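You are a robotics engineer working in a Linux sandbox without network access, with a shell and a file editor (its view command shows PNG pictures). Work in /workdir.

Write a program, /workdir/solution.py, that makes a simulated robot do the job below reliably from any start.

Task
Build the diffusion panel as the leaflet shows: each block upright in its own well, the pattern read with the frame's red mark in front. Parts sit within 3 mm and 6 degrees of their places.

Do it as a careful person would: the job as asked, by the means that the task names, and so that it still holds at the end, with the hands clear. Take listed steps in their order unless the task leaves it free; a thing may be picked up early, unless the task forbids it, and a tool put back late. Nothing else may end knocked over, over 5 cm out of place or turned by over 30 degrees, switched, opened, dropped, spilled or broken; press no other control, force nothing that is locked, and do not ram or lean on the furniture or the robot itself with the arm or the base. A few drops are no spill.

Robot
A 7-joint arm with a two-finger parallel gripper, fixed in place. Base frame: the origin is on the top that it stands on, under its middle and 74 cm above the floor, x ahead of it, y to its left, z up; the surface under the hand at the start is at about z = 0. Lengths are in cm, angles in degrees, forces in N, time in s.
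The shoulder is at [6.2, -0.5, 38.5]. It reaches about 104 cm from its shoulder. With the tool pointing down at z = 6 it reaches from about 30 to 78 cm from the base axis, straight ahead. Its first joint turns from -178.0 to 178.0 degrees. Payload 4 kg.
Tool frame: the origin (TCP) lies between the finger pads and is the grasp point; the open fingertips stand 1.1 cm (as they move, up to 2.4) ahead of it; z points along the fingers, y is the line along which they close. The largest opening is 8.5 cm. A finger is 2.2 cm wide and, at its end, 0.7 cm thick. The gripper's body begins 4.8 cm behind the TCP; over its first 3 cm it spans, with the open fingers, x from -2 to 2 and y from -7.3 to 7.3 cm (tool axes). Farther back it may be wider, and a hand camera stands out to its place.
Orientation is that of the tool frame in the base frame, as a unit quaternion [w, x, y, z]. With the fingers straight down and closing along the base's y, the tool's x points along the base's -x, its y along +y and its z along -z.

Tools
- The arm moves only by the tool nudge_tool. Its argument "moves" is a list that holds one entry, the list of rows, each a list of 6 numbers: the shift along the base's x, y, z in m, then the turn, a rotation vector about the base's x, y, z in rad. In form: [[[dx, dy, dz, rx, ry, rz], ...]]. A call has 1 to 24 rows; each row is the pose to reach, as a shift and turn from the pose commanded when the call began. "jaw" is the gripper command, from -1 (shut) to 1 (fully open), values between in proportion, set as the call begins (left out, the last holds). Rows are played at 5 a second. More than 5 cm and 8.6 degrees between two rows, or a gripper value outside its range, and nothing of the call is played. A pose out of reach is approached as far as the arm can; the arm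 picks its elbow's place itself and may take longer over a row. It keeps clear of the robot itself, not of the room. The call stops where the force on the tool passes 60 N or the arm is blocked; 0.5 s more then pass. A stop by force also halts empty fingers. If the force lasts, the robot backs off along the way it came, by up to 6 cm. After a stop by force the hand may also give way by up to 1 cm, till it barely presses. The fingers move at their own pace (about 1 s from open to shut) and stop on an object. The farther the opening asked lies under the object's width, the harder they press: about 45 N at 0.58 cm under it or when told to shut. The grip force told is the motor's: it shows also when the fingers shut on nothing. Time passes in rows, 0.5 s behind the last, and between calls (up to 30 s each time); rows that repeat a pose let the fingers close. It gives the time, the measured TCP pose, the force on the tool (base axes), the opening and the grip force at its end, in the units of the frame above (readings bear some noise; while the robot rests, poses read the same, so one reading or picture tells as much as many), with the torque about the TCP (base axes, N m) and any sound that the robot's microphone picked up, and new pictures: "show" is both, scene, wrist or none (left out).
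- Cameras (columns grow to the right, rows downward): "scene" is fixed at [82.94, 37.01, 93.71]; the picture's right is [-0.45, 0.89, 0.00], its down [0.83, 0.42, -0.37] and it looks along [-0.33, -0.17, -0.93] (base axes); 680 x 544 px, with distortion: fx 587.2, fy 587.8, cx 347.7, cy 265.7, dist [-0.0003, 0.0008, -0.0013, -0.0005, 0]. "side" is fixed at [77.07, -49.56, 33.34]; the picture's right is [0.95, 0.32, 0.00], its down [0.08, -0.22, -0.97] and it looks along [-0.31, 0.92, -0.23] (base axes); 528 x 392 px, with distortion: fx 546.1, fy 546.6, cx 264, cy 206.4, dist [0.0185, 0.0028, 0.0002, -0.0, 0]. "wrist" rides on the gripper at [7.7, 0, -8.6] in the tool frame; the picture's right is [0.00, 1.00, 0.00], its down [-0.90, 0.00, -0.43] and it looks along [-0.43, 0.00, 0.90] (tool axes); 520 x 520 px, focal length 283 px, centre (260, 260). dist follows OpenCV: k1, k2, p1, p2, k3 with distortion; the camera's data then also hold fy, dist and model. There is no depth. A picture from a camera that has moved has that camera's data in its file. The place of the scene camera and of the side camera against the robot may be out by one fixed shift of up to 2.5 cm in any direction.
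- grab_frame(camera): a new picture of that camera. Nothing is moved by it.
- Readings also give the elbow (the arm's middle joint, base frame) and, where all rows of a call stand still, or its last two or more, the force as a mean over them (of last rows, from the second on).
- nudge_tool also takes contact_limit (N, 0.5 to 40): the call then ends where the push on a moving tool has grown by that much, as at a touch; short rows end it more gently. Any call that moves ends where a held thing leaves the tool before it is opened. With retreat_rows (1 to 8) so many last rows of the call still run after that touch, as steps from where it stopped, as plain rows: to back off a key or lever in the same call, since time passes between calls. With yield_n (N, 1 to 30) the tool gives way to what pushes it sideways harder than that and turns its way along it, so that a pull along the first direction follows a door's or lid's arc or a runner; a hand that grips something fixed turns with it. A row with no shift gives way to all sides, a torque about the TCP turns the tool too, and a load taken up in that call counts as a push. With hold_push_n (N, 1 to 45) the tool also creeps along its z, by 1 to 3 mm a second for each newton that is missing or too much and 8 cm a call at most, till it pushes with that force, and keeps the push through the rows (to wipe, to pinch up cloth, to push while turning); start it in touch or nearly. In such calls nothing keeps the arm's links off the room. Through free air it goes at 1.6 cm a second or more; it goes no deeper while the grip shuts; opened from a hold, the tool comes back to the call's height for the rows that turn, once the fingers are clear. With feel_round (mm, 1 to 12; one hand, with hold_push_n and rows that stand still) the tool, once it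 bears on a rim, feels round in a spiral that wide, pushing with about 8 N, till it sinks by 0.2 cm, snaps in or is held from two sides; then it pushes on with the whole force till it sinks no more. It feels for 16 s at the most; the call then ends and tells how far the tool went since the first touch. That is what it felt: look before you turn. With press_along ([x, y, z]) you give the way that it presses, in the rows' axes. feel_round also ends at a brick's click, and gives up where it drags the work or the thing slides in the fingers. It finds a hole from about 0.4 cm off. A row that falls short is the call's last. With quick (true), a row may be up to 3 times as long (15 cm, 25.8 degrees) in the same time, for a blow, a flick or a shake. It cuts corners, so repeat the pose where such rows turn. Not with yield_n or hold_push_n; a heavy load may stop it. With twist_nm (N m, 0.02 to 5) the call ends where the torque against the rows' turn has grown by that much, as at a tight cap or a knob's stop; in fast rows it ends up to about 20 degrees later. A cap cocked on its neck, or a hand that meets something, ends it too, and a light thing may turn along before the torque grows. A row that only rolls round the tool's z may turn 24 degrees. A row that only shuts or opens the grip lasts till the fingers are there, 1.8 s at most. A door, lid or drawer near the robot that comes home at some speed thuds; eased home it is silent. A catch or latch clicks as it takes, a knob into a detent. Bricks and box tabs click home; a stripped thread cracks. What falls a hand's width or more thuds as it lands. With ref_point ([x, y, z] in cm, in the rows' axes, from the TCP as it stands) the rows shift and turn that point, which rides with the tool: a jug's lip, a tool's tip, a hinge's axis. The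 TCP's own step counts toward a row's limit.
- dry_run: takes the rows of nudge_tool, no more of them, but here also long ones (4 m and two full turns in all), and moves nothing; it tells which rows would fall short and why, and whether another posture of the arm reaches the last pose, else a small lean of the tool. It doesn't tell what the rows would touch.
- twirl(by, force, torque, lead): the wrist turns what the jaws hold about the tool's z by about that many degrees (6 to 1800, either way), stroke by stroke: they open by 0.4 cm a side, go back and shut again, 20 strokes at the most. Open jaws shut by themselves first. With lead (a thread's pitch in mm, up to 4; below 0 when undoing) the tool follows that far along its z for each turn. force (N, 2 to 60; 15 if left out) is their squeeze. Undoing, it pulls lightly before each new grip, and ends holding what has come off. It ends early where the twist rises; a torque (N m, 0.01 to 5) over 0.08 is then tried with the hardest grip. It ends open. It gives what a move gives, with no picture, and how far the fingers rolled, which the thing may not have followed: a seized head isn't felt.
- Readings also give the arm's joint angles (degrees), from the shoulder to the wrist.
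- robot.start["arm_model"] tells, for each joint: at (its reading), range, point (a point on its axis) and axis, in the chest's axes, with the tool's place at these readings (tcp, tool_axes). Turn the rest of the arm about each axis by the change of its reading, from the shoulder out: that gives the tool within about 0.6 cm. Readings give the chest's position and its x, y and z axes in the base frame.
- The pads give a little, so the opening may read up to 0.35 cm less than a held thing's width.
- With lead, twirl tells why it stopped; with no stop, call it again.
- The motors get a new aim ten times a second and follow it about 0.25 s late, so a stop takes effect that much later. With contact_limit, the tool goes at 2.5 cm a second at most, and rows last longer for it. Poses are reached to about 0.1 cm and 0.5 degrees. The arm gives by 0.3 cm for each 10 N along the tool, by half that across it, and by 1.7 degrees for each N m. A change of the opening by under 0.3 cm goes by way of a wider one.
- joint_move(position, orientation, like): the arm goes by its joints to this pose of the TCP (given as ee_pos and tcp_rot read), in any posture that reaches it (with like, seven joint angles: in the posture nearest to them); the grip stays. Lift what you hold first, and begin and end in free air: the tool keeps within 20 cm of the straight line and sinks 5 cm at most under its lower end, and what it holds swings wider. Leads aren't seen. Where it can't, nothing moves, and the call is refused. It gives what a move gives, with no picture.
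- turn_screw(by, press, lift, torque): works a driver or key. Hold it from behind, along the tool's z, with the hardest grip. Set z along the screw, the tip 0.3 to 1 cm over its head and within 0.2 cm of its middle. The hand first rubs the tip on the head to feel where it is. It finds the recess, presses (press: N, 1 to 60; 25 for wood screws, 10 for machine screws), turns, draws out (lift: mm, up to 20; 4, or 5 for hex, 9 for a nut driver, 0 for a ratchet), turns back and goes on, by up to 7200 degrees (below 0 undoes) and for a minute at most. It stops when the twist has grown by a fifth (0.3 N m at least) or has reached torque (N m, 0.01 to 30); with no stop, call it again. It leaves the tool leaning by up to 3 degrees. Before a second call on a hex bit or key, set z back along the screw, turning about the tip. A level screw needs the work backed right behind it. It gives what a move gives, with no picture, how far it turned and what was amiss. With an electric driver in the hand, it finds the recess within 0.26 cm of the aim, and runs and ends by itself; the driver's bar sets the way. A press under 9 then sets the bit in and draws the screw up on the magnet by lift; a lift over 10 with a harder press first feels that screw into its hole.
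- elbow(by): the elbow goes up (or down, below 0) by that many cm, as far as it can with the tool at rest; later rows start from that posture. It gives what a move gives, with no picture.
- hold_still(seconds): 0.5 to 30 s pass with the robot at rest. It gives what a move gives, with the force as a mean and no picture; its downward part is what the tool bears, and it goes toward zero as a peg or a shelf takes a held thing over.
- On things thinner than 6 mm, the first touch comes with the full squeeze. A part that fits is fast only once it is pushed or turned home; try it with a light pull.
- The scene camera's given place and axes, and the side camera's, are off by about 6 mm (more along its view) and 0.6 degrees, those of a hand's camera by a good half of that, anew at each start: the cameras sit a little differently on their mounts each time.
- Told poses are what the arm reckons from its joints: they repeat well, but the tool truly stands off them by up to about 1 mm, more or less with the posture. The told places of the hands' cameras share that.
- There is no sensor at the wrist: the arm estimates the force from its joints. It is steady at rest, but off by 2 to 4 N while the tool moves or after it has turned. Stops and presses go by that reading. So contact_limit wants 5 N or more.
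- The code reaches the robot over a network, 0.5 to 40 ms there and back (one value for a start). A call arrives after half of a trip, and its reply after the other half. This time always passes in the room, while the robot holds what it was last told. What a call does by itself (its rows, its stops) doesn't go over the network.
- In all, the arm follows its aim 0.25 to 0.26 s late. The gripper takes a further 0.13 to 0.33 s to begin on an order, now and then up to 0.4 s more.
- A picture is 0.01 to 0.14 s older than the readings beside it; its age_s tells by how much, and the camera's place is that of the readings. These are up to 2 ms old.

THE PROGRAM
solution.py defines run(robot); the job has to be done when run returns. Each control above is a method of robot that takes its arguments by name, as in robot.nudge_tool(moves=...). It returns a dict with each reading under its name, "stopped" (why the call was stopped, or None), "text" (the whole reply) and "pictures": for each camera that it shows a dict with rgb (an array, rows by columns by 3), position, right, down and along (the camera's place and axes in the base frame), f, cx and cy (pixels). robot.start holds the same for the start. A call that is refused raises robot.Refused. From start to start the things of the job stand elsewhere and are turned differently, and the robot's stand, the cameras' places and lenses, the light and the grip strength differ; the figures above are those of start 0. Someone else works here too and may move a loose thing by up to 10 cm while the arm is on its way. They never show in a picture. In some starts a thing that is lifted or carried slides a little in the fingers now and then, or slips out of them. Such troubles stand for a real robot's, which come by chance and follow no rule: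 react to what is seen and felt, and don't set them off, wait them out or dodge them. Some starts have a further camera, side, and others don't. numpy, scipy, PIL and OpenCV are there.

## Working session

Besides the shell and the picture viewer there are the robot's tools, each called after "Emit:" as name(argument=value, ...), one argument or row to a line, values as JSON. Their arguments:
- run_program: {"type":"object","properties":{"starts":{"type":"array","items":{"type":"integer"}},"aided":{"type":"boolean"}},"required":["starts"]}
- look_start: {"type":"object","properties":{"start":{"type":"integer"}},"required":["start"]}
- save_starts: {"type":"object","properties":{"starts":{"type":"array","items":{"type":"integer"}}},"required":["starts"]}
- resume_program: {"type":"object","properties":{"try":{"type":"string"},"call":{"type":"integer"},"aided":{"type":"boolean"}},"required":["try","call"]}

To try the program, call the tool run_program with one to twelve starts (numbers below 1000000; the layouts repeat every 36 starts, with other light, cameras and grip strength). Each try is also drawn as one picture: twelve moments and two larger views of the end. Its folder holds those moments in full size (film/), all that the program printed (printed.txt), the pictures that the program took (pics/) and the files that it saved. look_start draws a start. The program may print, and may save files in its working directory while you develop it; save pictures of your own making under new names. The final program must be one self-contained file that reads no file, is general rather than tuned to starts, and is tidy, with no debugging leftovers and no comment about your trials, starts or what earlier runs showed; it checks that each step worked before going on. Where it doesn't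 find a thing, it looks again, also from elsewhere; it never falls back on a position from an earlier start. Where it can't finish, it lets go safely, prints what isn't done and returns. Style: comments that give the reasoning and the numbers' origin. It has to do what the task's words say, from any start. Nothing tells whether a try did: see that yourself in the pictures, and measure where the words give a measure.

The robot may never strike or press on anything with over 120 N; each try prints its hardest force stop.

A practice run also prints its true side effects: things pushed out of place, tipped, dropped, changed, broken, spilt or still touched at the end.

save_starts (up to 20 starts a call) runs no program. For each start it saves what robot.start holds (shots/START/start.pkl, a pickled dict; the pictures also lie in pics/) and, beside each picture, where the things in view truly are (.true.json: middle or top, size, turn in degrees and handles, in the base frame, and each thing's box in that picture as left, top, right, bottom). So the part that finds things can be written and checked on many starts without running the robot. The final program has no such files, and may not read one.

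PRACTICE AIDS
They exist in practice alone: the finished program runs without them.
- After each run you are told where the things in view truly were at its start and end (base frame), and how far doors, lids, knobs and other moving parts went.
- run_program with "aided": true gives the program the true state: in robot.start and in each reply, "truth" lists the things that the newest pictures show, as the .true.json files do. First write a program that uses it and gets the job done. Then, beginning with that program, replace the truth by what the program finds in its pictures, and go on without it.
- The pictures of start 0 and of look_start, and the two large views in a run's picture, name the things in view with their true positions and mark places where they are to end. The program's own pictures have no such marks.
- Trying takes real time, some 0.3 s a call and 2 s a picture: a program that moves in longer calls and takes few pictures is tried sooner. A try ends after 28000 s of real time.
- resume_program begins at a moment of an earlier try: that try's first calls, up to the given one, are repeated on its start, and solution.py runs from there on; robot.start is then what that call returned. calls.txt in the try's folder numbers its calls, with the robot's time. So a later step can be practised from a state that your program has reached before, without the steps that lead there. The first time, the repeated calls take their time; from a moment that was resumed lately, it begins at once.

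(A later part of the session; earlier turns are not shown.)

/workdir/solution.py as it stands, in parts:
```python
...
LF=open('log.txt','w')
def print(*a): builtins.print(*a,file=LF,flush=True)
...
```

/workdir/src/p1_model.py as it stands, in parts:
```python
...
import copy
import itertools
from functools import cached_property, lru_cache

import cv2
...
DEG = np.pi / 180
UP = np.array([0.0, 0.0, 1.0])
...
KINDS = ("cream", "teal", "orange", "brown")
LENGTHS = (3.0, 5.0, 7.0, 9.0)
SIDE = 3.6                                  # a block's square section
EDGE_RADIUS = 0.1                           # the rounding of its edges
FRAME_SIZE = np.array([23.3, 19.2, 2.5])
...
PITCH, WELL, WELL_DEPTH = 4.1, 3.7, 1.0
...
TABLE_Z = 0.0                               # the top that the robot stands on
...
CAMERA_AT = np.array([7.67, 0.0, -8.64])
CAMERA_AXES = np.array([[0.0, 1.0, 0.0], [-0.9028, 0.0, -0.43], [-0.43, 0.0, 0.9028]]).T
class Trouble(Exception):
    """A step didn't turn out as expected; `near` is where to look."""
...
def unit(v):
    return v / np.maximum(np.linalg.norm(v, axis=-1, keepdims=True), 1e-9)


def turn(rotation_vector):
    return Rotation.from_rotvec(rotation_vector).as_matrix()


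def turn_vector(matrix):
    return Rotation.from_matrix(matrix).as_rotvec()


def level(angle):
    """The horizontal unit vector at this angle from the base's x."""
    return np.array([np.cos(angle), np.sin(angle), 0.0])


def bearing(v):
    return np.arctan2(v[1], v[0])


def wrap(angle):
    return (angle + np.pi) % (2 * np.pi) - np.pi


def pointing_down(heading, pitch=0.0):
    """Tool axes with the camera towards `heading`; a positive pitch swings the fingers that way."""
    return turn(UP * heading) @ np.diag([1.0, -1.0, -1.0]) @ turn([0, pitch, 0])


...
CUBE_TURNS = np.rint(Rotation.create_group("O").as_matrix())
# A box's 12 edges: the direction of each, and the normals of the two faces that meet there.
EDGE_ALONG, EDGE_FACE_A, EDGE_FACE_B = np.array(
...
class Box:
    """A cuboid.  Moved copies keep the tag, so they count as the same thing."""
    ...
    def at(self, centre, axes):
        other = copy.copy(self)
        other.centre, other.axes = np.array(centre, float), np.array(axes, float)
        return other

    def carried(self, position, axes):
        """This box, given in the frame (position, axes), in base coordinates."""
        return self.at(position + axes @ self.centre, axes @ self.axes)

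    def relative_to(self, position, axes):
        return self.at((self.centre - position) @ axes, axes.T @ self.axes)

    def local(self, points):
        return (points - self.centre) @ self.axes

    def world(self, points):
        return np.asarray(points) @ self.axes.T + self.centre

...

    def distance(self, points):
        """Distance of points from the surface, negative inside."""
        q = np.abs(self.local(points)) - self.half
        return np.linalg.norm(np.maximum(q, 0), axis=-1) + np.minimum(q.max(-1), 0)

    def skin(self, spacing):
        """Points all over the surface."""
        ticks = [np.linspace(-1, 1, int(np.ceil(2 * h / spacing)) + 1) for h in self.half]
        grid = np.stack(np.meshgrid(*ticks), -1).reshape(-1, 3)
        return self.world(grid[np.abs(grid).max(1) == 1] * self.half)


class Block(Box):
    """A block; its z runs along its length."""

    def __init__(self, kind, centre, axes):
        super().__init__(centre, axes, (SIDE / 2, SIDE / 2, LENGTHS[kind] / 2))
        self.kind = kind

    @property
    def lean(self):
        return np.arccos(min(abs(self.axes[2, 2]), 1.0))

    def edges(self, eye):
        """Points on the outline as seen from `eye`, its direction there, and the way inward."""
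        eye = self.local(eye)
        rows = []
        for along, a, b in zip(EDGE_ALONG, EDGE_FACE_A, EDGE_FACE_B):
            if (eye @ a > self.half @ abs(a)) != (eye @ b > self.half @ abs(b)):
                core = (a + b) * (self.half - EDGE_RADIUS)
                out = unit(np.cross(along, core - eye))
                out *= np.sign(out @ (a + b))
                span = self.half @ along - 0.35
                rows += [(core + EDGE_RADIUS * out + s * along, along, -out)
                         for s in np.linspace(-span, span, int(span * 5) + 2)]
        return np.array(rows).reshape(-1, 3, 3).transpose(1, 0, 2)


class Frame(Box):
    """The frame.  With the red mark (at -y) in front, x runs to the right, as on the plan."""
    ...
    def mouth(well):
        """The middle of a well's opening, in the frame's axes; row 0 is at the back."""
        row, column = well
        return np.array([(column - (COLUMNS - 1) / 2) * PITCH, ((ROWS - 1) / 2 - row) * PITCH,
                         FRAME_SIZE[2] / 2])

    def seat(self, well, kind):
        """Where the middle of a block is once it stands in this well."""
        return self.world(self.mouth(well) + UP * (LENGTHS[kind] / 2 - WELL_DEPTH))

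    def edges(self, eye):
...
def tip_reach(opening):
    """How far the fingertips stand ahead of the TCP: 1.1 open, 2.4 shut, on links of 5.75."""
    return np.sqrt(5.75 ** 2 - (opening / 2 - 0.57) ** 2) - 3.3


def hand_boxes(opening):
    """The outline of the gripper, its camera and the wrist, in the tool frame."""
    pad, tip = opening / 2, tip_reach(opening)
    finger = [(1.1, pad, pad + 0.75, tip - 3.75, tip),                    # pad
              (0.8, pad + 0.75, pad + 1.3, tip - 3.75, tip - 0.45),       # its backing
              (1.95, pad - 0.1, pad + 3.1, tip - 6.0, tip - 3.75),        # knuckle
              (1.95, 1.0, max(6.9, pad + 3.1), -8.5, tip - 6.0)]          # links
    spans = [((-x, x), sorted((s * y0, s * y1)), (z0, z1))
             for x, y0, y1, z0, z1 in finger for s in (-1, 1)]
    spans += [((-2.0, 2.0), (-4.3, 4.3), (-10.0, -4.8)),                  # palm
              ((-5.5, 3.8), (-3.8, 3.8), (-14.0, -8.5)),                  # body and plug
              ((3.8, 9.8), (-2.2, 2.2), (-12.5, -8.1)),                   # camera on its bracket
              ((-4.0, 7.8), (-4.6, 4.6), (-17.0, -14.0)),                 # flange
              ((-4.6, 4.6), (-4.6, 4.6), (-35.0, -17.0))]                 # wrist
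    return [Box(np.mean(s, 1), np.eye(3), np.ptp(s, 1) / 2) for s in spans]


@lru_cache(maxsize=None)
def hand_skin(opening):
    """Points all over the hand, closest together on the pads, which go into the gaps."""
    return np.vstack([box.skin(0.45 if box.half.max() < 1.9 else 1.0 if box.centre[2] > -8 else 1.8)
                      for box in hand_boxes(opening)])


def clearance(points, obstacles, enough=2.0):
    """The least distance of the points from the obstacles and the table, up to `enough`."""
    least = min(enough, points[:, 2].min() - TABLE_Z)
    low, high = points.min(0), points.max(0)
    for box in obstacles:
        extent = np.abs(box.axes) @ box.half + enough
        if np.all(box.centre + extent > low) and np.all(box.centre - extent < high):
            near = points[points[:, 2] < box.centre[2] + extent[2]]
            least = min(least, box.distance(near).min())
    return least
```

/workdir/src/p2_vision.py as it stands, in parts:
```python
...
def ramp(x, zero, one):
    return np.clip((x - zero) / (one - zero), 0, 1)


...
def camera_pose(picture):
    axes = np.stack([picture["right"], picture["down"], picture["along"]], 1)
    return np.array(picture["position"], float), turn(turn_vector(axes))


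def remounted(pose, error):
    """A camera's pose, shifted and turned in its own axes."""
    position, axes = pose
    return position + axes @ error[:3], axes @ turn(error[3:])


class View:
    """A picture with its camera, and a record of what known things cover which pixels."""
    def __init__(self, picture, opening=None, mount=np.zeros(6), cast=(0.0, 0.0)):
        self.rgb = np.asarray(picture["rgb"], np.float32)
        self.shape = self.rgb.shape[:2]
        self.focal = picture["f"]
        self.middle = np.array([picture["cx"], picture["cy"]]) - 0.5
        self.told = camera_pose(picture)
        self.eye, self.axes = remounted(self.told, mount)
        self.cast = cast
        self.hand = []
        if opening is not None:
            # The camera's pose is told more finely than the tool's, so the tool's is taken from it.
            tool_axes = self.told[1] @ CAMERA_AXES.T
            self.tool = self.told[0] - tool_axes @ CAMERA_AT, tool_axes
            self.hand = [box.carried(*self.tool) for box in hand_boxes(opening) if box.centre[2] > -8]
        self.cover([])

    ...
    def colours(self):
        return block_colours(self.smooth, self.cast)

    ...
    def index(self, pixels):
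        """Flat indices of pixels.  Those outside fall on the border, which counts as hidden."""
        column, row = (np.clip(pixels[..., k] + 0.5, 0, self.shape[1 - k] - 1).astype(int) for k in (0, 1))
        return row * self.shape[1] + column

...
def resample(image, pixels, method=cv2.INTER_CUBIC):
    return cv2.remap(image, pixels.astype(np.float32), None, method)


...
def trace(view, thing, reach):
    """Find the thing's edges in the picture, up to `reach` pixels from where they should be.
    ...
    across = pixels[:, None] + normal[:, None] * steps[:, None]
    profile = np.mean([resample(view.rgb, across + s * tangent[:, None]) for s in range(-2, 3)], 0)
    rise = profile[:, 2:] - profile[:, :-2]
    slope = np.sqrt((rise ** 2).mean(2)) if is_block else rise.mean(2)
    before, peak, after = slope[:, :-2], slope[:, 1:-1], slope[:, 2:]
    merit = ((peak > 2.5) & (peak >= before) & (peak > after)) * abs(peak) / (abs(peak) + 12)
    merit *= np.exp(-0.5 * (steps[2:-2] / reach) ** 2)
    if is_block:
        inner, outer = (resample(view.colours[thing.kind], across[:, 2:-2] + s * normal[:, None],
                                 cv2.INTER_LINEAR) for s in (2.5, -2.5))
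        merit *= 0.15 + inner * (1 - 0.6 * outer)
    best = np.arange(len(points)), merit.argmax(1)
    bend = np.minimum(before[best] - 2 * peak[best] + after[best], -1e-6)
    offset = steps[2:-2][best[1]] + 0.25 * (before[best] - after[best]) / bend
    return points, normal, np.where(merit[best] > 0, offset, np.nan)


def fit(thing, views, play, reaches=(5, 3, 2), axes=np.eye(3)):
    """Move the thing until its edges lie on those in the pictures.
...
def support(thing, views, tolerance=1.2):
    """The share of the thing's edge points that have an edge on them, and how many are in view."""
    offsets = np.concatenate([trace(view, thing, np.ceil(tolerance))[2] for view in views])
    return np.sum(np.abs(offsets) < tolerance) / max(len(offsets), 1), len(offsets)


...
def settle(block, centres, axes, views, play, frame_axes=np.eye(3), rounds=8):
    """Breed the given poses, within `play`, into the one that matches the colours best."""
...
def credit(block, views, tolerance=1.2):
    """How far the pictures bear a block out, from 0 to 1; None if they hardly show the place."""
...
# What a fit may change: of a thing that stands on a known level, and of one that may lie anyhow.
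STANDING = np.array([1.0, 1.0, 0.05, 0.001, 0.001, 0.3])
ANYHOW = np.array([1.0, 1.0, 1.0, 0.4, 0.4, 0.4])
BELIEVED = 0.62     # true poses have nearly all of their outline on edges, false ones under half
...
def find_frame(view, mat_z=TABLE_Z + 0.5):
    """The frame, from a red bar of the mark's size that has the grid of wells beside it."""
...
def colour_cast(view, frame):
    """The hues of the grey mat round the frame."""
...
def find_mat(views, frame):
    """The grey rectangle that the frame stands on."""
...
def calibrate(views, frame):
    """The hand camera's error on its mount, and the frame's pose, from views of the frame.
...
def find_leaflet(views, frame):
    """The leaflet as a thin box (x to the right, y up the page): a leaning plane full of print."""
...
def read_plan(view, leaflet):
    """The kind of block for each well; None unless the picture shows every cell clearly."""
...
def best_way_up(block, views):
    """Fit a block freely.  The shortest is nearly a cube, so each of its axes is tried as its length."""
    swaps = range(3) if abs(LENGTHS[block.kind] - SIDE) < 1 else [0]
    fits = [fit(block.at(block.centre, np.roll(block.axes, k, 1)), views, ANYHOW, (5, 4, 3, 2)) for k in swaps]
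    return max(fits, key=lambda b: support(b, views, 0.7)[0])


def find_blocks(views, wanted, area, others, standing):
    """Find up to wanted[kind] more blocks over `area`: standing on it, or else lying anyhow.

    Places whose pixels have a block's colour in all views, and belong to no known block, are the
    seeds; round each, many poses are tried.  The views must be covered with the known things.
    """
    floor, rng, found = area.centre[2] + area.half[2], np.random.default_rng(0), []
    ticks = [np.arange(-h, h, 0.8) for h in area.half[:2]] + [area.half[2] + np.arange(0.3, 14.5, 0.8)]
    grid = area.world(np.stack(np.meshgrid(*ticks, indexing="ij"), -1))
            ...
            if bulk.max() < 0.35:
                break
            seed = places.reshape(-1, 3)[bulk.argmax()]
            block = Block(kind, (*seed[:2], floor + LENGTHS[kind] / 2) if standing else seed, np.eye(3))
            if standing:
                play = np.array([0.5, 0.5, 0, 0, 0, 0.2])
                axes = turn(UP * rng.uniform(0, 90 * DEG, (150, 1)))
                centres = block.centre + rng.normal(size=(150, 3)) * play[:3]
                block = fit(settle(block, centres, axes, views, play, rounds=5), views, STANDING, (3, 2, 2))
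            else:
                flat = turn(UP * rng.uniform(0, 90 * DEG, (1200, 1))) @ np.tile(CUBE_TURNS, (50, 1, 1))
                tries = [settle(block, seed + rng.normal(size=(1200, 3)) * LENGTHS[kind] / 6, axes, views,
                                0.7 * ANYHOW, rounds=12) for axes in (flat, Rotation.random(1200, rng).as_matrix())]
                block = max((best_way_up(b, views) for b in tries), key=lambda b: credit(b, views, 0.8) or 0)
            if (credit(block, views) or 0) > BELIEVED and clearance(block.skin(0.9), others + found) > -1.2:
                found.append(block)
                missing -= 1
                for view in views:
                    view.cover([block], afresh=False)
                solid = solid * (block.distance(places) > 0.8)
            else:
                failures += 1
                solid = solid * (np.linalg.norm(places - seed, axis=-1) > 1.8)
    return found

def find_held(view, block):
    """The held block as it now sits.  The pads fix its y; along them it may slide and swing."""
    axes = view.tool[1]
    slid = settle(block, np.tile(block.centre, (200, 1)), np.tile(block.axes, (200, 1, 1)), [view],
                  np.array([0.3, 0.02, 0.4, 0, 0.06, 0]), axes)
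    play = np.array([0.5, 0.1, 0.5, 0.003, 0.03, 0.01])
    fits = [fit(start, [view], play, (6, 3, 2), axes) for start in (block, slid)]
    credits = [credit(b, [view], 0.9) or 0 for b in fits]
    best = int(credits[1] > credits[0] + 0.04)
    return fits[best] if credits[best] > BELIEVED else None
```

```bash
cd /workdir && python3 - <<'E'
s=open('src/p1_model.py').read()
s=s.replace("EDGE_RADIUS = 0.1                           #","EDGE_RADIUS = 0.13                          #")
s=s.replace('''    @property
    def lean(self):
        return np.arccos(min(abs(self.axes[2, 2]), 1.0))
''','''    @property
    def lean(self):
        return tilt(self.axes)

    def stood_on(self, floor):
        flattest = min(self.axes.T, key=lambda axis: abs(axis[2]))
        return self.at((*self.centre[:2], floor + self.half[2]), turn(UP * bearing(flattest)))

    def stands_on(self, floor):
        return self.lean < 1 * DEG and abs(self.centre[2] - self.half[2] - floor) < 0.15

    def turned_like(self, other):
        """The same solid, with its axes named as nearly as may be like the other's."""
        return self.at(self.centre, max(self.axes @ BLOCK_TURNS, key=lambda axes: np.sum(axes * other.axes)))
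''')
s=s.replace('''def pointing_down(''','''def tilt(axes):
    """The angle of these axes' z from the vertical."""
    return np.arccos(min(abs(axes[2, 2]), 1.0))


def angle_between(axes_a, axes_b):
    return np.arccos(np.clip((np.sum(axes_a * axes_b) - 1) / 2, -1, 1))


def pointing_down(''')
s=s.replace('''# A box's 12 edges''','''BLOCK_TURNS = CUBE_TURNS[CUBE_TURNS[:, 2, 2] != 0]      # those that leave a block looking the same
# A box's 12 edges''')
s=s.replace('''    def distance(self, points):''','''    def top(self):
        return self.centre[2] + np.abs(self.axes[2]) @ self.half

    def bottom(self):
        return 2 * self.centre[2] - self.top()

    def distance(self, points):''')
a=s.index("@lru_cache"); 
s=s[:a]+'''@lru_cache(maxsize=None)
def hand_skin(opening):
    """Points all over the hand: close together on the pads, elsewhere sparse but standing off."""
    points = []
    for box in hand_boxes(opening):
        spacing = 0.45 if box.half.max() < 1.9 else 1.0 if box.centre[2] > -8 else 2.0
        points.append(Box(box.centre, box.axes, box.half + 0.6 * (spacing - 0.45)).skin(spacing))
    return np.vstack(points)


def clearance(points, obstacles, enough=2.0):
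    """The least distance of the points from the obstacles and the table, up to `enough`."""
    least = min(enough, points[:, 2].min() - TABLE_Z)
    points = points[np.argsort(points[:, 2])]
    for box in obstacles:
        near = points[:np.searchsorted(points[:, 2], box.top() + enough)]
        if len(near):
            least = min(least, box.distance(near).min())
    return least
'''
s=s.replace('''              ((-4.6, 4.6), (-4.6, 4.6), (-35.0, -17.0))]                 # wrist
''','''              ((-4.2, 4.2), (-4.2, 4.2), (-35.0, -17.0))]                 # wrist
''')
open('src/p1_model.py','w').write(s)

s=open('src/p2_vision.py').read()
s=s.replace('''def remounted(pose''','''def tool_pose(picture):
    """The tool's pose from the hand camera's, which is told more finely than the tool's own."""
    position, axes = camera_pose(picture)
    axes = axes @ CAMERA_AXES.T
    return position - axes @ CAMERA_AT, axes


def remounted(pose''')
s=s.replace('''            # The camera's pose is told more finely than the tool's, so the tool's is taken from it.
            tool_axes = self.told[1] @ CAMERA_AXES.T
            self.tool = self.told[0] - tool_axes @ CAMERA_AT, tool_axes
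''','''            self.tool = tool_pose(picture)
''')
s=s.replace('''        inner, outer = (resample(view.colours[thing.kind], across[:, 2:-2] + s * normal[:, None],
                                 cv2.INTER_LINEAR) for s in (2.5, -2.5))
        merit *= 0.15 + inner * (1 - 0.6 * outer)
''','''        def beside(image, shift):
            return resample(image, across[:, 2:-2] + shift * normal[:, None], cv2.INTER_LINEAR)

        # The block's colour should end at the edge.  Its shadow has its hue too, but is far darker.
        face = beside(view.smooth, 5).sum(-1) + 1
        inner, outer = (beside(view.colours[thing.kind], 2.5 * s)
                        * ramp(beside(view.smooth, 1.5 * s).sum(-1) / face, 0.4, 0.7) for s in (1, -1))
        merit *= 0.15 + inner * (1 - 0.6 * outer)
''')
s=s.replace("STANDING = np.array([1.0, 1.0, 0.05, 0.001, 0.001, 0.3])","STANDING = np.array([1.0, 1.0, 0, 0, 0, 0.3])")
s=s.replace('''def find_blocks(views''','''def locate(block, views, floor):
    """Fit a block to several views: as standing on the floor, unless they clearly show otherwise."""
    free = best_way_up(block, views)
    upright = fit(block.stood_on(floor), views, STANDING, (3, 2, 2))
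    return upright if support(upright, views, 0.8)[0] > support(free, views, 0.8)[0] - 0.1 else free


def find_blocks(views''')
s=s.replace('''                block = fit(settle(block, centres, axes, views, play, rounds=5), views, STANDING, (3, 2, 2))
''','''                tries = [settle(block, centres, axes, views, play, rounds=5)]
''')
s=s.replace('''                block = max((best_way_up(b, views) for b in tries), key=lambda b: credit(b, views, 0.8) or 0)
            if (credit(block, views) or 0) > BELIEVED and clearance(block.skin(0.9), others + found) > -1.2:
''','''            block = max((locate(b, views, floor) for b in tries), key=lambda b: credit(b, views, 0.8) or 0)
            witnesses = sum((credit(block, [view]) or 0) > BELIEVED for view in views)
            if (witnesses >= 2 and credit(block, views) > BELIEVED
                    and clearance(block.skin(0.9), others + found) > -0.6):
''')
a=s.index("def find_held")
s=s[:a]+'''def find_held(view, block):
    """The held block as it now sits.

    The pads fix its y.  One picture tells its distance poorly, so it is taken to have slid only
    along the fingers, unless a sideways slide or a swing between the pads suits clearly better.
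    """
    axes = view.tool[1]
    slid = settle(block, np.tile(block.centre, (200, 1)), np.tile(block.axes, (200, 1, 1)), [view],
                  np.array([0.3, 0.02, 0.4, 0, 0.06, 0]), axes)
    along = block.at(block.centre + axes[:, 2] * ((slid.centre - block.centre) @ axes[:, 2]), block.axes)
    straight, loose = np.array([0, 0.1, 0.5, 0, 0, 0.005]), np.array([0.5, 0.1, 0.5, 0, 0.05, 0.005])
    best, best_credit = None, BELIEVED - 0.08
    for start, play in ((block, straight), (along, straight), (block, loose), (slid, loose)):
        fitted = fit(start, [view], play, (5, 3, 2), axes)
        # The ends alone show a slide, and they are short: count them as much as the whole.
        _, normal, offset = trace(view, fitted, 1)
        ends = np.abs(offset[np.abs(normal[:, 1]) > 0.9]) < 0.9
        value = min(credit(fitted, [view]) or 0, 0.3 + 0.7 * ends.sum() / max(len(ends), 1))
        if value > best_credit + 0.08:
            best, best_credit = fitted, value
    return best
'''
open('src/p2_vision.py','w').write(s)
E
cat > src/p3_arm.py <<'E'


# ------------------------------------------------------------------------------------------ arm

SHOULDER_AT = np.array([6.0, 0.0, 38.5])
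HAND_LENGTH = 31.0          # from the wrist's joint to the TCP
ARM_LENGTH = 71.5           # from the shoulder to the wrist's joint, 2 cm short of the full stretch
FULLY_OPEN = 8.5
ROWS_PER_CALL, ROW_TURN = 24, 7.5 * DEG


def posed(points, pose):
    return points @ pose[1].T + pose[0]


def holding(block, grip):
    """The tool's pose when a block that sits in it as `grip` is at this place."""
    axes = block.axes @ grip.axes.T
    return block.centre - axes @ grip.centre, axes


def raised(pose, height):
    """The pose so much higher.  The way runs along the pads, so they don't rub on a leaning block."""
    position, axes = pose
    way = UP - axes[:, 1] * axes[2, 1]
    return position + way * height / way[2], axes


def arm_span(pose):
    return pose[0] - HAND_LENGTH * pose[1][:, 2] - SHOULDER_AT


def attitude(pose):
    """The tool's swing away from straight down, as a rotation vector, and its heading."""
    swing = unit(np.cross(pose[1][:, 2], UP)) * tilt(pose[1])
    return swing, bearing(turn(-swing) @ pose[1][:, 0])


def roll(pose):
    """The last joint's angle, roughly: the heading against the arm's own direction."""
    return wrap(attitude(pose)[1] - bearing(arm_span(pose)))


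def in_reach(pose):
    """The last joint goes to 175 degrees, and a leaning tool uses some of that up."""
    return 26 < np.linalg.norm(arm_span(pose)) < ARM_LENGTH and abs(roll(pose)) + tilt(pose[1]) < 160 * DEG


def drawn_in(pose):
    """The pose, moved level towards the robot as far as it takes to reach it."""
    span = arm_span(pose)
    excess = np.hypot(*span[:2]) - np.sqrt(ARM_LENGTH ** 2 - span[2] ** 2)
    return pose[0] - level(bearing(span)) * max(excess, 0), pose[1]


class Arm:
    """Moves are made relative to the measured pose, so what the arm lags never adds up."""

    def __init__(self, robot):
        self.robot = robot
        self.read(robot.start)

    def read(self, reply):
        self.pictures = reply.get("pictures") or {}
        self.opening, self.stopped = reply["width"], reply["stopped"]
        self.last_joint = reply["joint angles"][-1] * DEG
        if "wrist" in self.pictures:
            self.pose = tool_pose(self.pictures["wrist"])
        else:
            self.pose = np.array(reply["ee_pos"]), Rotation.from_quat(np.roll(reply["tcp_rot"], -1)).as_matrix()

    def line(self, start, goal, step):
        """Poses from start to goal.  The hand turns the way round that its last joint allows."""
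        (swing_a, heading_a), (swing_b, heading_b) = attitude(start), attitude(goal)
        joint_turn = roll(goal) - self.last_joint
        spin = wrap(heading_b - heading_a)
        if abs(spin) > 10 * DEG:
            spin = joint_turn + wrap(spin - joint_turn)
        count = int(max(np.linalg.norm(goal[0] - start[0]) / step,
                        (abs(spin) + np.linalg.norm(swing_b - swing_a)) / ROW_TURN)) + 1
        return [(start[0] + s * (goal[0] - start[0]),
                 turn(swing_a + s * (swing_b - swing_a)) @ pointing_down(heading_a + s * spin))
                for s in np.arange(1, count + 1) / count]

    def follow(self, poses, opening=None, show="none", **limits):
        """Go through the poses, and tell whether the tool got to the last."""
        poses = list(poses) + [poses[-1]]       # a row of rest, as pictures are older than readings
        if opening is not None:
            limits["jaw"] = 2 * min(opening, FULLY_OPEN) / FULLY_OPEN - 1
        while poses:
            part, poses = poses[:ROWS_PER_CALL], poses[ROWS_PER_CALL:]
            position, axes = self.pose
            rows = [np.r_[(p - position) / 100, turn_vector(a @ axes.T)].tolist() for p, a in part]
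            self.read(self.robot.nudge_tool(moves=[rows], show="none" if poses else show, **limits))
            if (self.stopped or np.linalg.norm(self.pose[0] - part[-1][0]) > 0.7
                    or angle_between(self.pose[1], part[-1][1]) > 3 * DEG):
                return False
        return True

    def go(self, goal, step, **options):
        return self.follow(self.line(self.pose, goal, step), **options)

    def set_opening(self, opening):
        """The fingers begin up to 0.7 s late, so opening is waited for; shutting waits by itself."""
        self.follow([self.pose], opening)
        for _ in range(3):
            if self.opening > opening - 0.3:
                break
            self.follow([self.pose])

    def picture(self, camera="wrist"):
        """The picture that came with the last move, if the tool was then at rest; else a new one."""
        if self.stopped or camera not in self.pictures:
            self.follow([self.pose], show="wrist" if camera == "wrist" else "both")
        return self.pictures.pop(camera, None) or self.robot.grab_frame(camera=camera)["pictures"][camera]
E
cat > src/p4_plan.py <<'E'


# ------------------------------------------------------------------------------------- planning

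STEEPEST = 62 * DEG         # beyond this lean the wrist comes down among the blocks
RELEASE_GAP = 0.9           # how much the fingers open to let go
# How deep the fingers take a block, and what that costs.  A block stands 2 cm above the frame or
# the next shorter kind, and no finger fits the 0.5 cm between two blocks: 1.6 always has room.
GRIP_DEPTHS = ((2.7, 0.0), (1.6, 0.4), (1.1, 2.0), (0.8, 3.0))
GRIP_GAPS = ((1.6, 0.0), (0.8, 0.8))        # how much wider than the block they come, and the cost

Goal = namedtuple("Goal", "block well")
Move = namedtuple("Move", "cost block pose opening goal")


def grasps(block):
    """Ways to take a block, as (cost, pose, width): square to its upper face or leaning about the pads' normal."""
    for u, y, down in (block.axes @ CUBE_TURNS).transpose(0, 2, 1):
        length, width, height = 2 * np.abs(np.array([u, y, down]) @ block.axes) @ block.half
        if -down[2] < abs(u[2]) or abs(y[2]) > 0.72 or width > FULLY_OPEN - 1:
            continue
        places = (0, length / 2 - 1.5, 1.5 - length / 2) if length > 4.5 else (0,)
        for pitch, place, (depth, cost) in itertools.product(np.arange(-60, 61, 15) * DEG, places, GRIP_DEPTHS):
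            axes = np.stack([u, y, down], 1) @ turn([0, pitch, 0])
            # A leaning pad, 2.2 wide, goes as deep with its lower corner, and is centred on the block.
            tip = (block.centre + down * (depth - 1.1 * abs(np.sin(pitch)) - height / 2)
                   + u * (place + np.clip(depth / 2 * np.tan(pitch), -1, 1)))
            pose = tip - axes[:, 2] * tip_reach(width), axes
            if tilt(axes) < STEEPEST:
                yield cost + 0.2 * abs(place) + 0.3 * max(width - SIDE, 0), pose, round(width, 1)


class Bench:
    """What is known to be on the table, and what can be done with it next."""

    def __init__(self):
        self.frame = self.mat = self.leaflet = None
        self.plan = {}          # well: the kind that belongs there
        self.placed = {}        # well: its block, in the frame's axes
        self.loose = []
        self.failures = []      # tool poses at which something went wrong

    def seated(self):
        return [block.carried(self.frame.centre, self.frame.axes) for block in self.placed.values()]

    def things(self, but=None):
        boxes = [self.frame, self.leaflet] + self.seated() + self.loose
        return [box for box in boxes if box and not (but and box.tag == but.tag)]

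    def obstacles(self, but=None):
        return self.things(but) + ([self.mat] if self.mat else [])

    def empty_wells(self, kind):
        return [well for well in self.plan if self.plan[well] == kind and well not in self.placed]

    def strays(self):
        """The loose blocks that don't stand on the mat, the uppermost first."""
        return sorted((b for b in self.loose if not b.stands_on(self.frame.mat_z)), key=lambda b: -b.centre[2])

    def remove(self, block):
        self.loose = [b for b in self.loose if b.tag != block.tag]
        self.placed = {well: b for well, b in self.placed.items() if b.tag != block.tag}

    def add(self, block):
        """Note where a block is.  It counts as placed within the task's 3 mm and 6 degrees."""
        self.remove(block)
        for well in self.empty_wells(block.kind):
            seat = self.frame.seat(well, block)
            if np.linalg.norm(seat.centre - block.centre) < 0.3 and angle_between(seat.axes, block.axes) < 6 * DEG:
                self.placed[well] = seat.relative_to(self.frame.centre, self.frame.axes)
                return
        self.loose.append(block)

    def free_spots(self, block, shunned=None):
        """Roomy places on the mat, near the block, well away from the edges and from `shunned`."""
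        ticks = [np.arange(-h + 4, h - 4, 1.5) for h in self.mat.half[:2]]
        grid = np.stack(np.meshgrid(*ticks, self.mat.half[2] + 2), -1).reshape(-1, 3)
        spots = self.mat.world(grid)
        room = np.min([box.distance(spots) for box in self.things(but=block)], 0)
        inland = (self.mat.half - np.abs(grid))[:, :2].min(1)
        merit = (np.minimum(room, 7) + 0.4 * np.minimum(inland, 9) - 0.04 * np.linalg.norm(spots - block.centre, axis=1)
                 - 0.3 * np.maximum(np.linalg.norm((spots - SHOULDER_AT)[:, :2], axis=1) - 58, 0))
        chosen = []
        for k in np.argsort(-merit):
            if (room[k] > 4 and not (shunned and shunned.distance(spots[k]) < 12)
                    and all(np.linalg.norm(spots[k] - other) > 5 for other in chosen)):
                chosen.append(spots[k])
        return chosen[:12]

    def well_goals(self, block):
        return [Goal(self.frame.seat(well, block), well) for well in self.empty_wells(block.kind)]

    def standing_goals(self, block, shunned=None):
        return [Goal(block.at(spot, turn(UP * yaw * DEG) @ self.mat.axes).stood_on(self.frame.mat_z), None)
                for spot in self.free_spots(block, shunned) for yaw in (0, 45)]

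    def lying_goals(self, block):
        """Places to lay a block down from which it can then be stood up."""
        laid = (block.at((*spot[:2], self.frame.mat_z + SIDE / 2), self.mat.axes @ turn([0, 90 * DEG, 0]))
                for spot in self.free_spots(block))
        handy = (Goal(b, None) for b in laid if self.plan_move(b, self.standing_goals(b)))
        return list(itertools.islice(handy, 2))

    def awkwardness(self, pose):
        """The cost of a pose: least with the hand upright, the camera outward, and no failure there."""
        failed = sum(np.linalg.norm(pose[0] - p) < 2 and angle_between(pose[1], a) < 10 * DEG for p, a in self.failures)
        return tilt(pose[1]) / (15 * DEG) + tilt(pose[1]) ** 2 + 0.3 * abs(attitude(pose)[1]) + 1.5 * failed

    def tightness(self, pose, openings, block):
        """The cost of the hand's way down to a pose and up again; infinite if there is no way."""
        if not (in_reach(pose) and in_reach(raised(pose, 10))):
            return np.inf
        obstacles, least = self.obstacles(but=block), 0.7
        for height, opening in itertools.product((0, 2, 4, 7), openings):
            least = clearance(posed(hand_skin(opening), raised(pose, height)), obstacles, least)
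            if least < 0.15:
                return np.inf
        return 3 * (0.7 - least)

    def plan_release(self, grip, width, goals):
        """The first goal that can be served with this grip, as (cost, goal, pose); else None."""
        for goal in goals:
            poses = [holding(goal.block.at(goal.block.centre, axes), grip) for axes in goal.block.axes @ BLOCK_TURNS]
            steepest = 47 * DEG if goal.well else STEEPEST
            offers = [(self.awkwardness(pose) + self.tightness(pose, (width, width + RELEASE_GAP), grip), goal, pose)
                      for pose in poses if -pose[1][2, 2] > np.cos(steepest)]
            best = min(offers, key=lambda offer: offer[0], default=[np.inf])
            if best[0] < np.inf:
                return best
        return None

    def plan_move(self, block, goals):
        """The cheapest way to take this block to one of the goals; None if there is none."""
        best = Move(np.inf, *[None] * 4)
        options = [(cost + self.awkwardness(pose), pose, width) for cost, pose, width in grasps(block)]
        for cost, pose, width in sorted(options, key=lambda option: option[0]):
            if cost >= best.cost:
                break
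            grip = block.relative_to(*pose)
            # What lies between the pads must not run into the palm or the camera.
            core = Box(grip.centre, grip.axes, grip.half - np.abs(grip.axes[1]))
            if core.distance(hand_skin(width)).min() < 0.3:
                continue
            extra, gap = min((price + self.tightness(pose, (width + gap, width), block), gap) for gap, price in GRIP_GAPS)
            release = cost + extra < best.cost and self.plan_release(grip, width, goals)
            if release and cost + extra + release[0] < best.cost:
                best = Move(cost + extra + release[0], block, pose, min(width + gap, FULLY_OPEN), release[1])
        return best if best.block else None

    def make_room(self, block):
        """A move that takes one of the block's neighbours out of the hand's way."""
        def gap(other):
            return block.distance(other.skin(1.0)).min()

        for other in sorted((b for b in self.things(but=block) if b.kind >= 0 and gap(b) < 6), key=gap):
            move = self.plan_move(other, self.standing_goals(other, shunned=block))
            if move:
                return move
        return None

    def possible_moves(self):
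        """Moves in the order in which they are wanted; None for each that can't be made."""
        strays = self.strays()
        for block in strays:
            yield self.plan_move(block, self.standing_goals(block))
            yield self.plan_move(block, self.lying_goals(block))
        yield from map(self.make_room, strays)
        for kind in range(len(KINDS)):
            blocks = [b for b in self.loose if b.kind == kind and b not in strays and self.empty_wells(kind)]
            blocks.sort(key=lambda b: self.frame.distance(b.centre))
            yield from (self.plan_move(b, self.well_goals(b)) for b in blocks)
            yield from map(self.make_room, blocks)
E
python3 - <<'E'
s=open('/workdir/src/p1_model.py').read()
s=s.replace('''    def seat(self, well, kind):
        """Where the middle of a block is once it stands in this well."""
        return self.world(self.mouth(well) + UP * (LENGTHS[kind] / 2 - WELL_DEPTH))
''','''    def seat(self, well, block):
        """The block as it would stand in this well, turned as little as may be."""
        return block.at(self.world(self.mouth(well) + UP * (block.half[2] - WELL_DEPTH)), self.axes).turned_like(block)
''')
s=s.replace("import itertools\n","import itertools\nfrom collections import namedtuple\n")
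open('/workdir/src/p1_model.py','w').write(s)
E
cat > src/p5_job.py <<'E'


# -------------------------------------------------------------------------------------- the job

HIGH = 33.0                 # a height of the TCP at which the hand clears even an upright A3 sheet
BERTH = 2.0                 # what the hand and its load keep from everything as they travel
TOUCH = 7.0                 # N; the arm's sense of force is off by up to 4 N as it moves
OVER_RIM = 0.35             # how far over its well a block is lined up
# Where to try next when a block lands on the rim, in the tool's x and y.  The play is 0.05 a side,
# and x, which is partly along the camera's view, is the less certain.
RIM_SEARCH = ((0, 0), (0.07, 0), (-0.07, 0), (0.14, 0), (-0.14, 0), (0, 0.07), (0, -0.07))
MOST_MOVES = 70             # twenty blocks, and plenty for mishaps


class Job:
    def __init__(self, robot):
        self.arm, self.bench = Arm(robot), Bench()
        self.mount, self.cast = np.zeros(6), (0.0, 0.0)
        self.grip = None        # the held block, in the tool frame

    # Moving about

    def held(self):
        return self.grip and self.grip.carried(*self.arm.pose)

    def body(self, opening=None):
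        """Points over the hand and its load, with the fingers as they are and as they will be."""
        parts = [hand_skin(round(min(w, FULLY_OPEN), 1)) for w in (self.arm.opening, opening) if w is not None]
        return np.vstack(parts + ([self.grip.skin(0.9)] if self.grip else []))

    def is_free(self, body, pose, berth=BERTH):
        """An empty hand also stays above the tallest block, wherever someone may have put it."""
        points = posed(body, pose)
        if self.bench.leaflet is None:
            return pose[0][2] > HIGH - 3
        lowest = self.bench.frame.mat_z + (FRAME_SIZE[2] if self.grip else max(LENGTHS)) + berth / 2
        return points[:, 2].min() > lowest and clearance(points, self.bench.obstacles(), berth) >= berth

    def clear_above(self, pose, opening=None, berth=BERTH):
        body = self.body(opening)
        for height in np.arange(0, 40, 0.5):
            if self.is_free(body, drawn_in(raised(pose, height)), berth):
                break
        return drawn_in(raised(pose, height))

    def travel(self, goal, opening=None, show="wrist"):
        """Up, across at the least height that is safe, and down to the first free pose over the goal."""
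        arm, body = self.arm, self.body(opening)
        goal = self.clear_above(goal, opening)
        step = 2.5 if self.grip else 3.5
        start = self.clear_above(arm.pose, opening)
        for z in np.arange(min(start[0][2], goal[0][2]), 50, 1.5):
            up, over = (drawn_in(raised(pose, max(z - pose[0][2], 0))) for pose in (start, goal))
            across = [drawn_in(pose) for pose in arm.line(up, over, step)]
            if all(self.is_free(body, pose, 0.9 * BERTH) for pose in across):
                break
        # The arm rounds corners unless it rests in them; the fingers move only once they are clear.
        rise = arm.line(arm.pose, start, 2.0) + arm.line(start, up, step)
        arrived = np.linalg.norm(up[0] - arm.pose[0]) < 0.3 or arm.follow(rise)
        self.check_load()
        arrived = arrived and arm.follow(across + arm.line(over, goal, step), opening, show)
        self.check_load()
        if not arrived:
            raise Trouble(f"the hand didn't get through ({arm.stopped or 'out of reach'})", arm.pose[0])

    def check_load(self):
        if self.grip and self.arm.opening < 2 * np.abs(self.grip.axes[1]) @ self.grip.half - 0.5:
            block, self.grip = self.held(), None
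            raise Trouble(f"a {KINDS[block.kind]} block has left the fingers", block.centre)

    def lower(self, pose):
        """Feel the way to a pose among the blocks."""
        arrived = self.arm.go(pose, 0.5, contact_limit=TOUCH + 1, show="wrist")
        self.check_load()
        if not arrived:
            self.bench.failures.append(pose)
            raise Trouble(f"the way down wasn't free ({self.arm.stopped or 'out of reach'})", pose[0])

    # Looking

    def view(self):
        view = View(self.arm.picture(), self.arm.opening, self.mount, self.cast)
        view.cover(self.bench.things())
        return view

    def view_of(self, target, distance, heading=0.0, pitch=0.0):
        """Look at a place.  It is put 8 degrees off the tool's axis, clear of the fingers in the picture."""
        axes = pointing_down(heading, pitch)
        eye = np.array([*target[:2], TABLE_Z + 3]) - distance * axes @ turn([0, -8 * DEG, 0])[:, 2]
        self.travel((eye - axes @ CAMERA_AT, axes), None if self.grip else FULLY_OPEN)
        view = self.view()
        if self.grip:
            view.hand.append(Box(self.held().centre, self.held().axes, self.grip.half + 0.3))
        return view

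    def views_along(self, area):
        """Views from a row of places along an area, about 14 cm apart."""
        span = max(area.half[0] - 12, 14)
        places = [area.world([s, 0, 0]) for s in np.linspace(-span, span, int(span / 7) + 2)]
        places.sort(key=lambda p: (p - area.centre) @ (area.centre - self.arm.pose[0]))
        return [self.view_of(place - [3, 0, 0], 37) for place in places]

    def views_round(self, place):
        shifts = ((0, -10, 0, 0), (0, 0, 0, -20), (0, 10, 0, 0), (0, 0, 0, 25), (0, 0, 0, 5))
        return [self.view_of(place + shift[:3], 27, pitch=shift[3] * DEG) for shift in shifts]

    def spot_frame(self):
        """A rough place of the frame and its mat, from the scene camera or else from a sweep of the hand's."""
        for azimuth in np.array([0, 40, 80, -40, -80, 0]) * DEG:
            for view in (View(self.arm.picture("scene")), self.view()):
                frame = find_frame(view)
                if frame:
                    view.cast = colour_cast(view, frame)
                    return frame, find_mat([view], frame)
            self.travel((45 * level(azimuth) + UP * HIGH, pointing_down(azimuth, 15 * DEG)), show="both")
        raise Trouble("the frame is nowhere to be seen")

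    def get_bearings(self):
        """Find the frame, the mat and the leaflet, and calibrate the hand camera."""
        bench = self.bench = Bench()
        rough, mat = self.spot_frame()
        views = self.views_along(mat)
        views.sort(key=lambda view: np.linalg.norm(view.eye - rough.centre))
        bench.frame = frame = next(filter(None, map(find_frame, views)), None)
        if frame is None:
            raise Trouble("the hand camera doesn't show the frame")
        self.cast = colour_cast(views[0], frame)
        views = [view.adjusted(self.mount, self.cast) for view in views]
        bench.leaflet = find_leaflet(views, frame)
        if bench.leaflet is None:
            views += [self.view_of(frame.centre, 42, heading * DEG) for heading in (-60, 0, 60)]
            bench.leaflet = find_leaflet(views, frame)
        if bench.leaflet is None:
            raise Trouble("the leaflet is nowhere to be seen")
        close = [self.view_of(frame.centre, 26, heading * DEG, pitch * DEG)
                 for heading, pitch in ((90, 0), (0, -22), (0, 25), (-80, 0))]
        result = calibrate(views + close, frame)
        if result is None:
            raise Trouble("the views of the frame disagree")
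        self.mount, bench.frame = result
        views = [view.adjusted(self.mount, self.cast) for view in views + close]
        bench.leaflet = find_leaflet(views, frame) or bench.leaflet
        for view in views:
            view.cover(bench.things())
        bench.mat = find_mat(views, bench.frame)
        self.read_leaflet()
        self.take_stock(views)

    def read_leaflet(self):
        """Look down on the page from over its foot, where no block hides it, until two readings agree."""
        leaflet, readings = self.bench.leaflet, []
        facing = bearing(leaflet.axes[:, 2])
        for height, along in itertools.product((23, 30), (13, 10, 16, 3, -3, -10, -15)):
            foot = leaflet.world([along, -leaflet.half[1], 0])
            self.travel((foot + 3 * level(facing) + height * UP, pointing_down(facing)))
            reading = read_plan(self.view(), leaflet)
            if reading and reading in readings:
                self.bench.plan = reading
                return
            readings.append(reading)
        raise Trouble("the leaflet's plan can't be read")

    def missing(self):
        """How many blocks of each kind the plan needs beyond those that are known."""
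        known = [box.kind for box in self.bench.things() + [self.grip] if box]
        return [list(self.bench.plan.values()).count(kind) - known.count(kind) for kind in range(len(KINDS))]

    def take_stock(self, views):
        """Bring what is known in line with these views, and search them for what is missing."""
        bench = self.bench

        def cover():
            for view in views:
                view.cover(bench.things())

        cover()
        share, count = support(bench.frame, views)
        if count > 100 and share < BELIEVED:
            bench.frame = follow_frame(views, bench.frame, list(bench.placed.values()))
            cover()
        before = dict(bench.placed)
        for block in bench.loose + bench.seated():
            belief = credit(block, views)
            if belief is None or sum(support(block, [view])[1] >= 12 for view in views) < 2:
                continue
            if block in bench.loose or belief < BELIEVED:
                bench.remove(block)
                block = locate(block, views, bench.frame.mat_z)
                if (credit(block, views) or 0) > BELIEVED:
                    bench.add(block)
        surroundings = Box(bench.mat.centre, bench.mat.axes, bench.mat.half + [12, 12, 0])
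        # Twice each, since a block is only made out once those that hide parts of it are known.
        for area, standing in [(bench.mat, True)] * 2 + [(surroundings, False)] * 2:
            if max(self.missing()) > 0:
                cover()
                for block in find_blocks(views, self.missing(), area, bench.obstacles(), standing):
                    bench.add(block)
        # Deep between tall ones a block is hard to see.  If it is nowhere else, it is still there.
        doubted = [well for well in before if well not in bench.placed]
        for well in doubted:
            if self.missing()[before[well].kind] > 0:
                bench.placed[well] = before[well]

    def look_over(self, place):
        """Look round a place, and if a block is then missing, over the whole mat and past its ends."""
        mat = self.bench.mat
        self.take_stock(self.views_round(place))
        if max(self.missing()) > 0:
            self.take_stock(self.views_along(Box(mat.centre, mat.axes, mat.half + 8)))

    def confirm(self, block):
        """See that a block is still where it is thought to be, and measure it more closely."""
        view = self.view()
        play = STANDING if block.stands_on(self.bench.frame.mat_z) else 0.05 * ANYHOW
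        fitted = fit(block, [view], play, (6, 3, 2))
        view.cover(self.bench.things(but=block) + [fitted])
        belief = credit(fitted, [view], 1.5)
        if belief is not None and belief < BELIEVED:
            raise Trouble(f"a {KINDS[block.kind]} block isn't where it was", block.centre)
        return fitted

    def measure_load(self):
        """Measure the held block and the frame in one picture, so that the camera's errors cancel."""
        bench, view = self.bench, self.view()
        self.check_load()
        block = find_held(view, self.held())
        if block:
            self.grip = block.relative_to(*self.arm.pose)
        view.cover([self.held()], afresh=False)
        frame = fit(bench.frame, [view], np.array([0.1, 0.1, 0, 0, 0, 0.004]))
        share, count = support(frame, [view])
        if count > 40 and share < 0.5:
            raise Trouble("the frame isn't where it was", frame.centre)
        bench.frame = frame

    # Handling blocks

    def pick(self, move):
        """Come down in stages with a look before each, as the block may be moved at any time."""
        block, pose, grip = move.block, move.pose, move.block.relative_to(*move.pose)
        self.travel(pose, move.opening)
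        over_top = block.top() + 0.7 - posed(hand_skin(move.opening)[:PAD_POINTS], pose)[:, 2].min()
        for height in (over_top, 0, 0, 0):
            block = self.confirm(block)
            pose = holding(block, grip)
            if np.linalg.norm(pose[0] - self.arm.pose[0]) < 0.15:
                break
            if not height or self.arm.pose[0][2] > pose[0][2] + height + 1:
                self.lower(raised(pose, height))
        else:
            self.bench.failures.append(pose)
            raise Trouble(f"the fingers don't line up with a {KINDS[block.kind]} block", block.centre)
        # The pads centre the block and square it up; the rest stays as it was seen.
        self.grip = grip.at(block.relative_to(*self.arm.pose).centre * [1, 0, 1], grip.axes)
        self.arm.set_opening(0)
        if abs(self.arm.opening - 2 * np.abs(grip.axes[1]) @ grip.half) > 0.4:
            self.grip = None
            self.arm.set_opening(move.opening)
            self.bench.failures.append(pose)
            raise Trouble(f"the fingers didn't close on the {KINDS[block.kind]} block", block.centre)
        self.bench.remove(block)

    def line_up(self, well, shift):
        """Bring the held block's foot just over a well, to within 0.25 mm if the arm allows."""
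        for attempt in range(4):
            block = self.held()
            target = self.bench.frame.seat(well, block)
            target.centre += shift + UP * (WELL_DEPTH + OVER_RIM)
            foot = np.array([0, 0, -np.sign(block.axes[2, 2]) * block.half[2]])
            error = target.world(foot) - block.world(foot)
            if (np.abs(error[:2]).max() < 0.025 and abs(error[2]) < 0.25
                    and angle_between(target.axes, block.axes) < 0.7 * DEG):
                return
            arrived = self.arm.go(holding(target, self.grip), 0.5, contact_limit=TOUCH, show="wrist")
            self.measure_load()
            # A block that has slid down the pads meets the rim early; any other touch is a surprise.
            if not arrived and self.held().bottom() > self.bench.frame.top() + 0.5:
                raise Trouble("something is in the way over the well", block.centre)

    def insert(self, well):
        """Let the block down into its well.  It is in once its foot is seen well below the rim."""
        for shift in RIM_SEARCH:
            self.line_up(well, pointing_down(attitude(self.arm.pose)[1]) @ [*shift, 0])
            way = self.held().bottom() - (self.bench.frame.top() - WELL_DEPTH)
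            self.arm.go(raised(self.arm.pose, -way), 0.2, contact_limit=TOUCH, show="wrist")
            self.measure_load()
            sunk = self.bench.frame.top() - self.held().bottom()
            if sunk > 0.6 * WELL_DEPTH:
                return
            self.arm.go(raised(self.arm.pose, sunk + OVER_RIM + 0.2), 0.5, show="wrist")
            self.measure_load()
        raise Trouble("the block won't go into its well", self.held().centre)

    def set_down(self, goal):
        """Let the held block down on the mat, the last bit slowly and a little past the touch."""
        self.lower(raised(holding(goal.turned_like(self.held()), self.grip), 1.0))
        self.measure_load()
        pose = holding(goal.turned_like(self.held()), self.grip)
        self.arm.go(raised(pose, 0.6), 0.5)
        self.arm.go(raised(pose, -0.15), 0.2, contact_limit=TOUCH)
        if self.held().bottom() > self.bench.frame.mat_z + 0.5:
            raise Trouble("the block doesn't get down to the mat", goal.centre)

    def deliver(self, goals):
        """Take the held block to the first of these goals that it can reach, let go, and check it."""
        bench = self.bench
        width = round(2 * np.abs(self.grip.axes[1]) @ self.grip.half, 1)
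        release = bench.plan_release(self.grip, width, goals)
        if release is None:
            raise Trouble("there is nowhere to put the held block", self.held().centre)
        _, goal, pose = release
        try:
            self.travel(pose)
            self.measure_load()
            if goal.well:
                # The way down between the neighbours has 0.5 cm a side: first get right over the well.
                over = holding(bench.frame.seat(goal.well, self.held()), self.grip)
                self.arm.go(raised(over, self.arm.pose[0][2] - over[0][2]), 1.0)
                self.insert(goal.well)
            else:
                self.set_down(goal.block)
        except Trouble:
            bench.failures.append(pose)
            raise
        block, self.grip = self.held(), None
        block = bench.frame.seat(goal.well, block) if goal.well else goal.block.at(
            (*block.centre[:2], goal.block.centre[2]), goal.block.axes)
        self.arm.set_opening(width + RELEASE_GAP)
        bench.loose.append(block)
        self.arm.go(self.clear_above(self.arm.pose), 1.5, show="wrist")
        bench.add(self.confirm(block))

    def any_goals(self):
        """Where a held block can go if it can't go where it was meant to."""
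        yield from self.bench.standing_goals(self.held())
        yield from self.bench.lying_goals(self.held())

    def build(self):
        bench, look_at, checked, goals = self.bench, None, False, []
        if max(self.missing()) > 0:
            look_at = bench.frame.centre
        for _ in range(MOST_MOVES):
            try:
                if look_at is not None:
                    place, look_at = look_at, None
                    self.look_over(place)
                if self.grip:
                    again, goals = bench.well_goals(self.held()) if goals and goals[0].well else [], []
                    self.deliver(itertools.chain(again, self.any_goals()))
                    continue
                move = next(filter(None, bench.possible_moves()), None)
                if move is None:
                    if checked:
                        return
                    look_at, checked = bench.frame.centre, True
                    continue
                unsettled, checked, goals = bool(bench.strays()), False, [move.goal]
                self.pick(move)
                self.deliver(itertools.chain(goals, self.any_goals()))
                if unsettled:       # what leaned on the block may have shifted
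                    look_at = move.block.centre
            except Trouble as trouble:
                print(f"Looking again, as {trouble}.")
                look_at = trouble.near

    def finish(self):
        """Put down what is still held, gently, and take the hand clear."""
        if self.grip:
            self.arm.go(raised(self.arm.pose, TABLE_Z - self.held().bottom()), 0.4, contact_limit=TOUCH)
            self.arm.set_opening(self.arm.opening + RELEASE_GAP)
            self.grip = None
        self.arm.go(drawn_in(raised(self.arm.pose, max(HIGH - self.arm.pose[0][2], 0))), 2.5)


def run(robot):
    job = Job(robot)
    try:
        for _ in range(3):
            try:
                job.get_bearings()
                break
            except Trouble as trouble:
                print(f"Starting over, as {trouble}.")
        if job.bench.plan:
            job.build()
    except robot.Refused as refusal:
        print(f"The robot refused a move: {refusal}")
    job.finish()
    empty = [well for well in Frame.wells if well not in job.bench.placed]
    if empty:
        print(f"Not done: no block in the wells {empty} (row from the back, column from the left).")
    else:
        print("The panel is built.")
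E
cat > dev/wrap.py <<'E'


# ---- dev logging
import pickle as _pk, traceback as _tb, time as _time, builtins as _bi
_run=run
def run(robot):
    log=[]; LF=open('log.txt','w'); np.set_printoptions(suppress=True,linewidth=200,precision=2)
    def L(*a): _bi.print(f'[{len(log)-1} t={log[-1][2].get("time_s")}]',*a,file=LF,flush=True)
    def strip(r):
        r=dict(r); r['pictures']={k:{a:b for a,b in p.items() if a!='rgb'} for k,p in (r.get('pictures') or {}).items()}; return r
    class Proxy:
        Refused=robot.Refused
        start={k:v for k,v in robot.start.items() if k!='truth'}
        def __getattr__(s,n):
            def call(**kw):
                r=getattr(robot,n)(**kw); log.append((n,kw,strip(r)))
                if r.get('stopped') or 'out of reach' in r['text']: L('STOP',r.get('stopped'),r.get('force'),r.get('ee_pos'),r.get('joint angles'))
                if r.get('sound'): L('SOUND',r['sound'])
                return {k:v for k,v in r.items() if k!='truth'}
            return call
    log.append(('start',{},strip(robot.start)))
    def pr(*a): L('PRINT',*a); _bi.print(f'[{len(log)-1}]',*a)
    globals()['print']=pr
    def B(b): return b and f'{"CTOB"[b.kind]}{b.centre} lean {b.lean/DEG:.0f}'
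    def hook(name,before=None,after=None):
        f=getattr(Job,name)
        def g(s,*a,**k):
            if before: L(name,*before(s,*a,**k))
            r=f(s,*a,**k)
            if after: L(name+' done',*after(s,r,*a,**k))
            return r
        setattr(Job,name,g)
    hook('pick',lambda s,m:(B(m.block),f'cost {m.cost:.1f} tilt {tilt(m.pose[1])/DEG:.0f} head {attitude(m.pose)[1]/DEG:.0f} open',m.opening,m.block.relative_to(*m.pose).centre,m.goal.well or B(m.goal.block)),lambda s,r,m:(s.grip.centre,s.arm.opening))
    hook('measure_load',None,lambda s,r:(s.grip.centre,f'lean {s.held().lean/DEG:.1f} foot',s.held().bottom().round(2),(s.bench.frame.local(s.held().centre)[:2]+[2.05,0])%4.1-2.05,'frame',s.bench.frame.centre))
    hook('line_up',lambda s,w,sh:(w,sh,'RETRY' if sh.any() else ''))
    hook('take_stock',None,lambda s,r,v:('missing',s.missing(),'placed',len(s.bench.placed),'strays',[B(b) for b in s.bench.strays()]))
    try: _run(Proxy())
    except Exception: pr(_tb.format_exc())
    finally: _pk.dump(log,open('log.pkl','wb'))
    _bi.print('retries',open('log.txt').read().count('RETRY'),'cpu',round(_time.process_time()))
E
cat > dev/build.sh <<'E'
cd /workdir; python3 - "$1" <<'P'
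import glob,sys
parts=[open(f).read().strip('\n') for f in sorted(glob.glob('src/p*.py'))]
s='\n\n\n'.join(parts)+'\n'
if sys.argv[1]=='dev': s+=open('dev/wrap.py').read()
open('solution.py','w').write(s)
P
python3 -c "import solution"; rm -rf __pycache__
E
```

```text
(no output)
```

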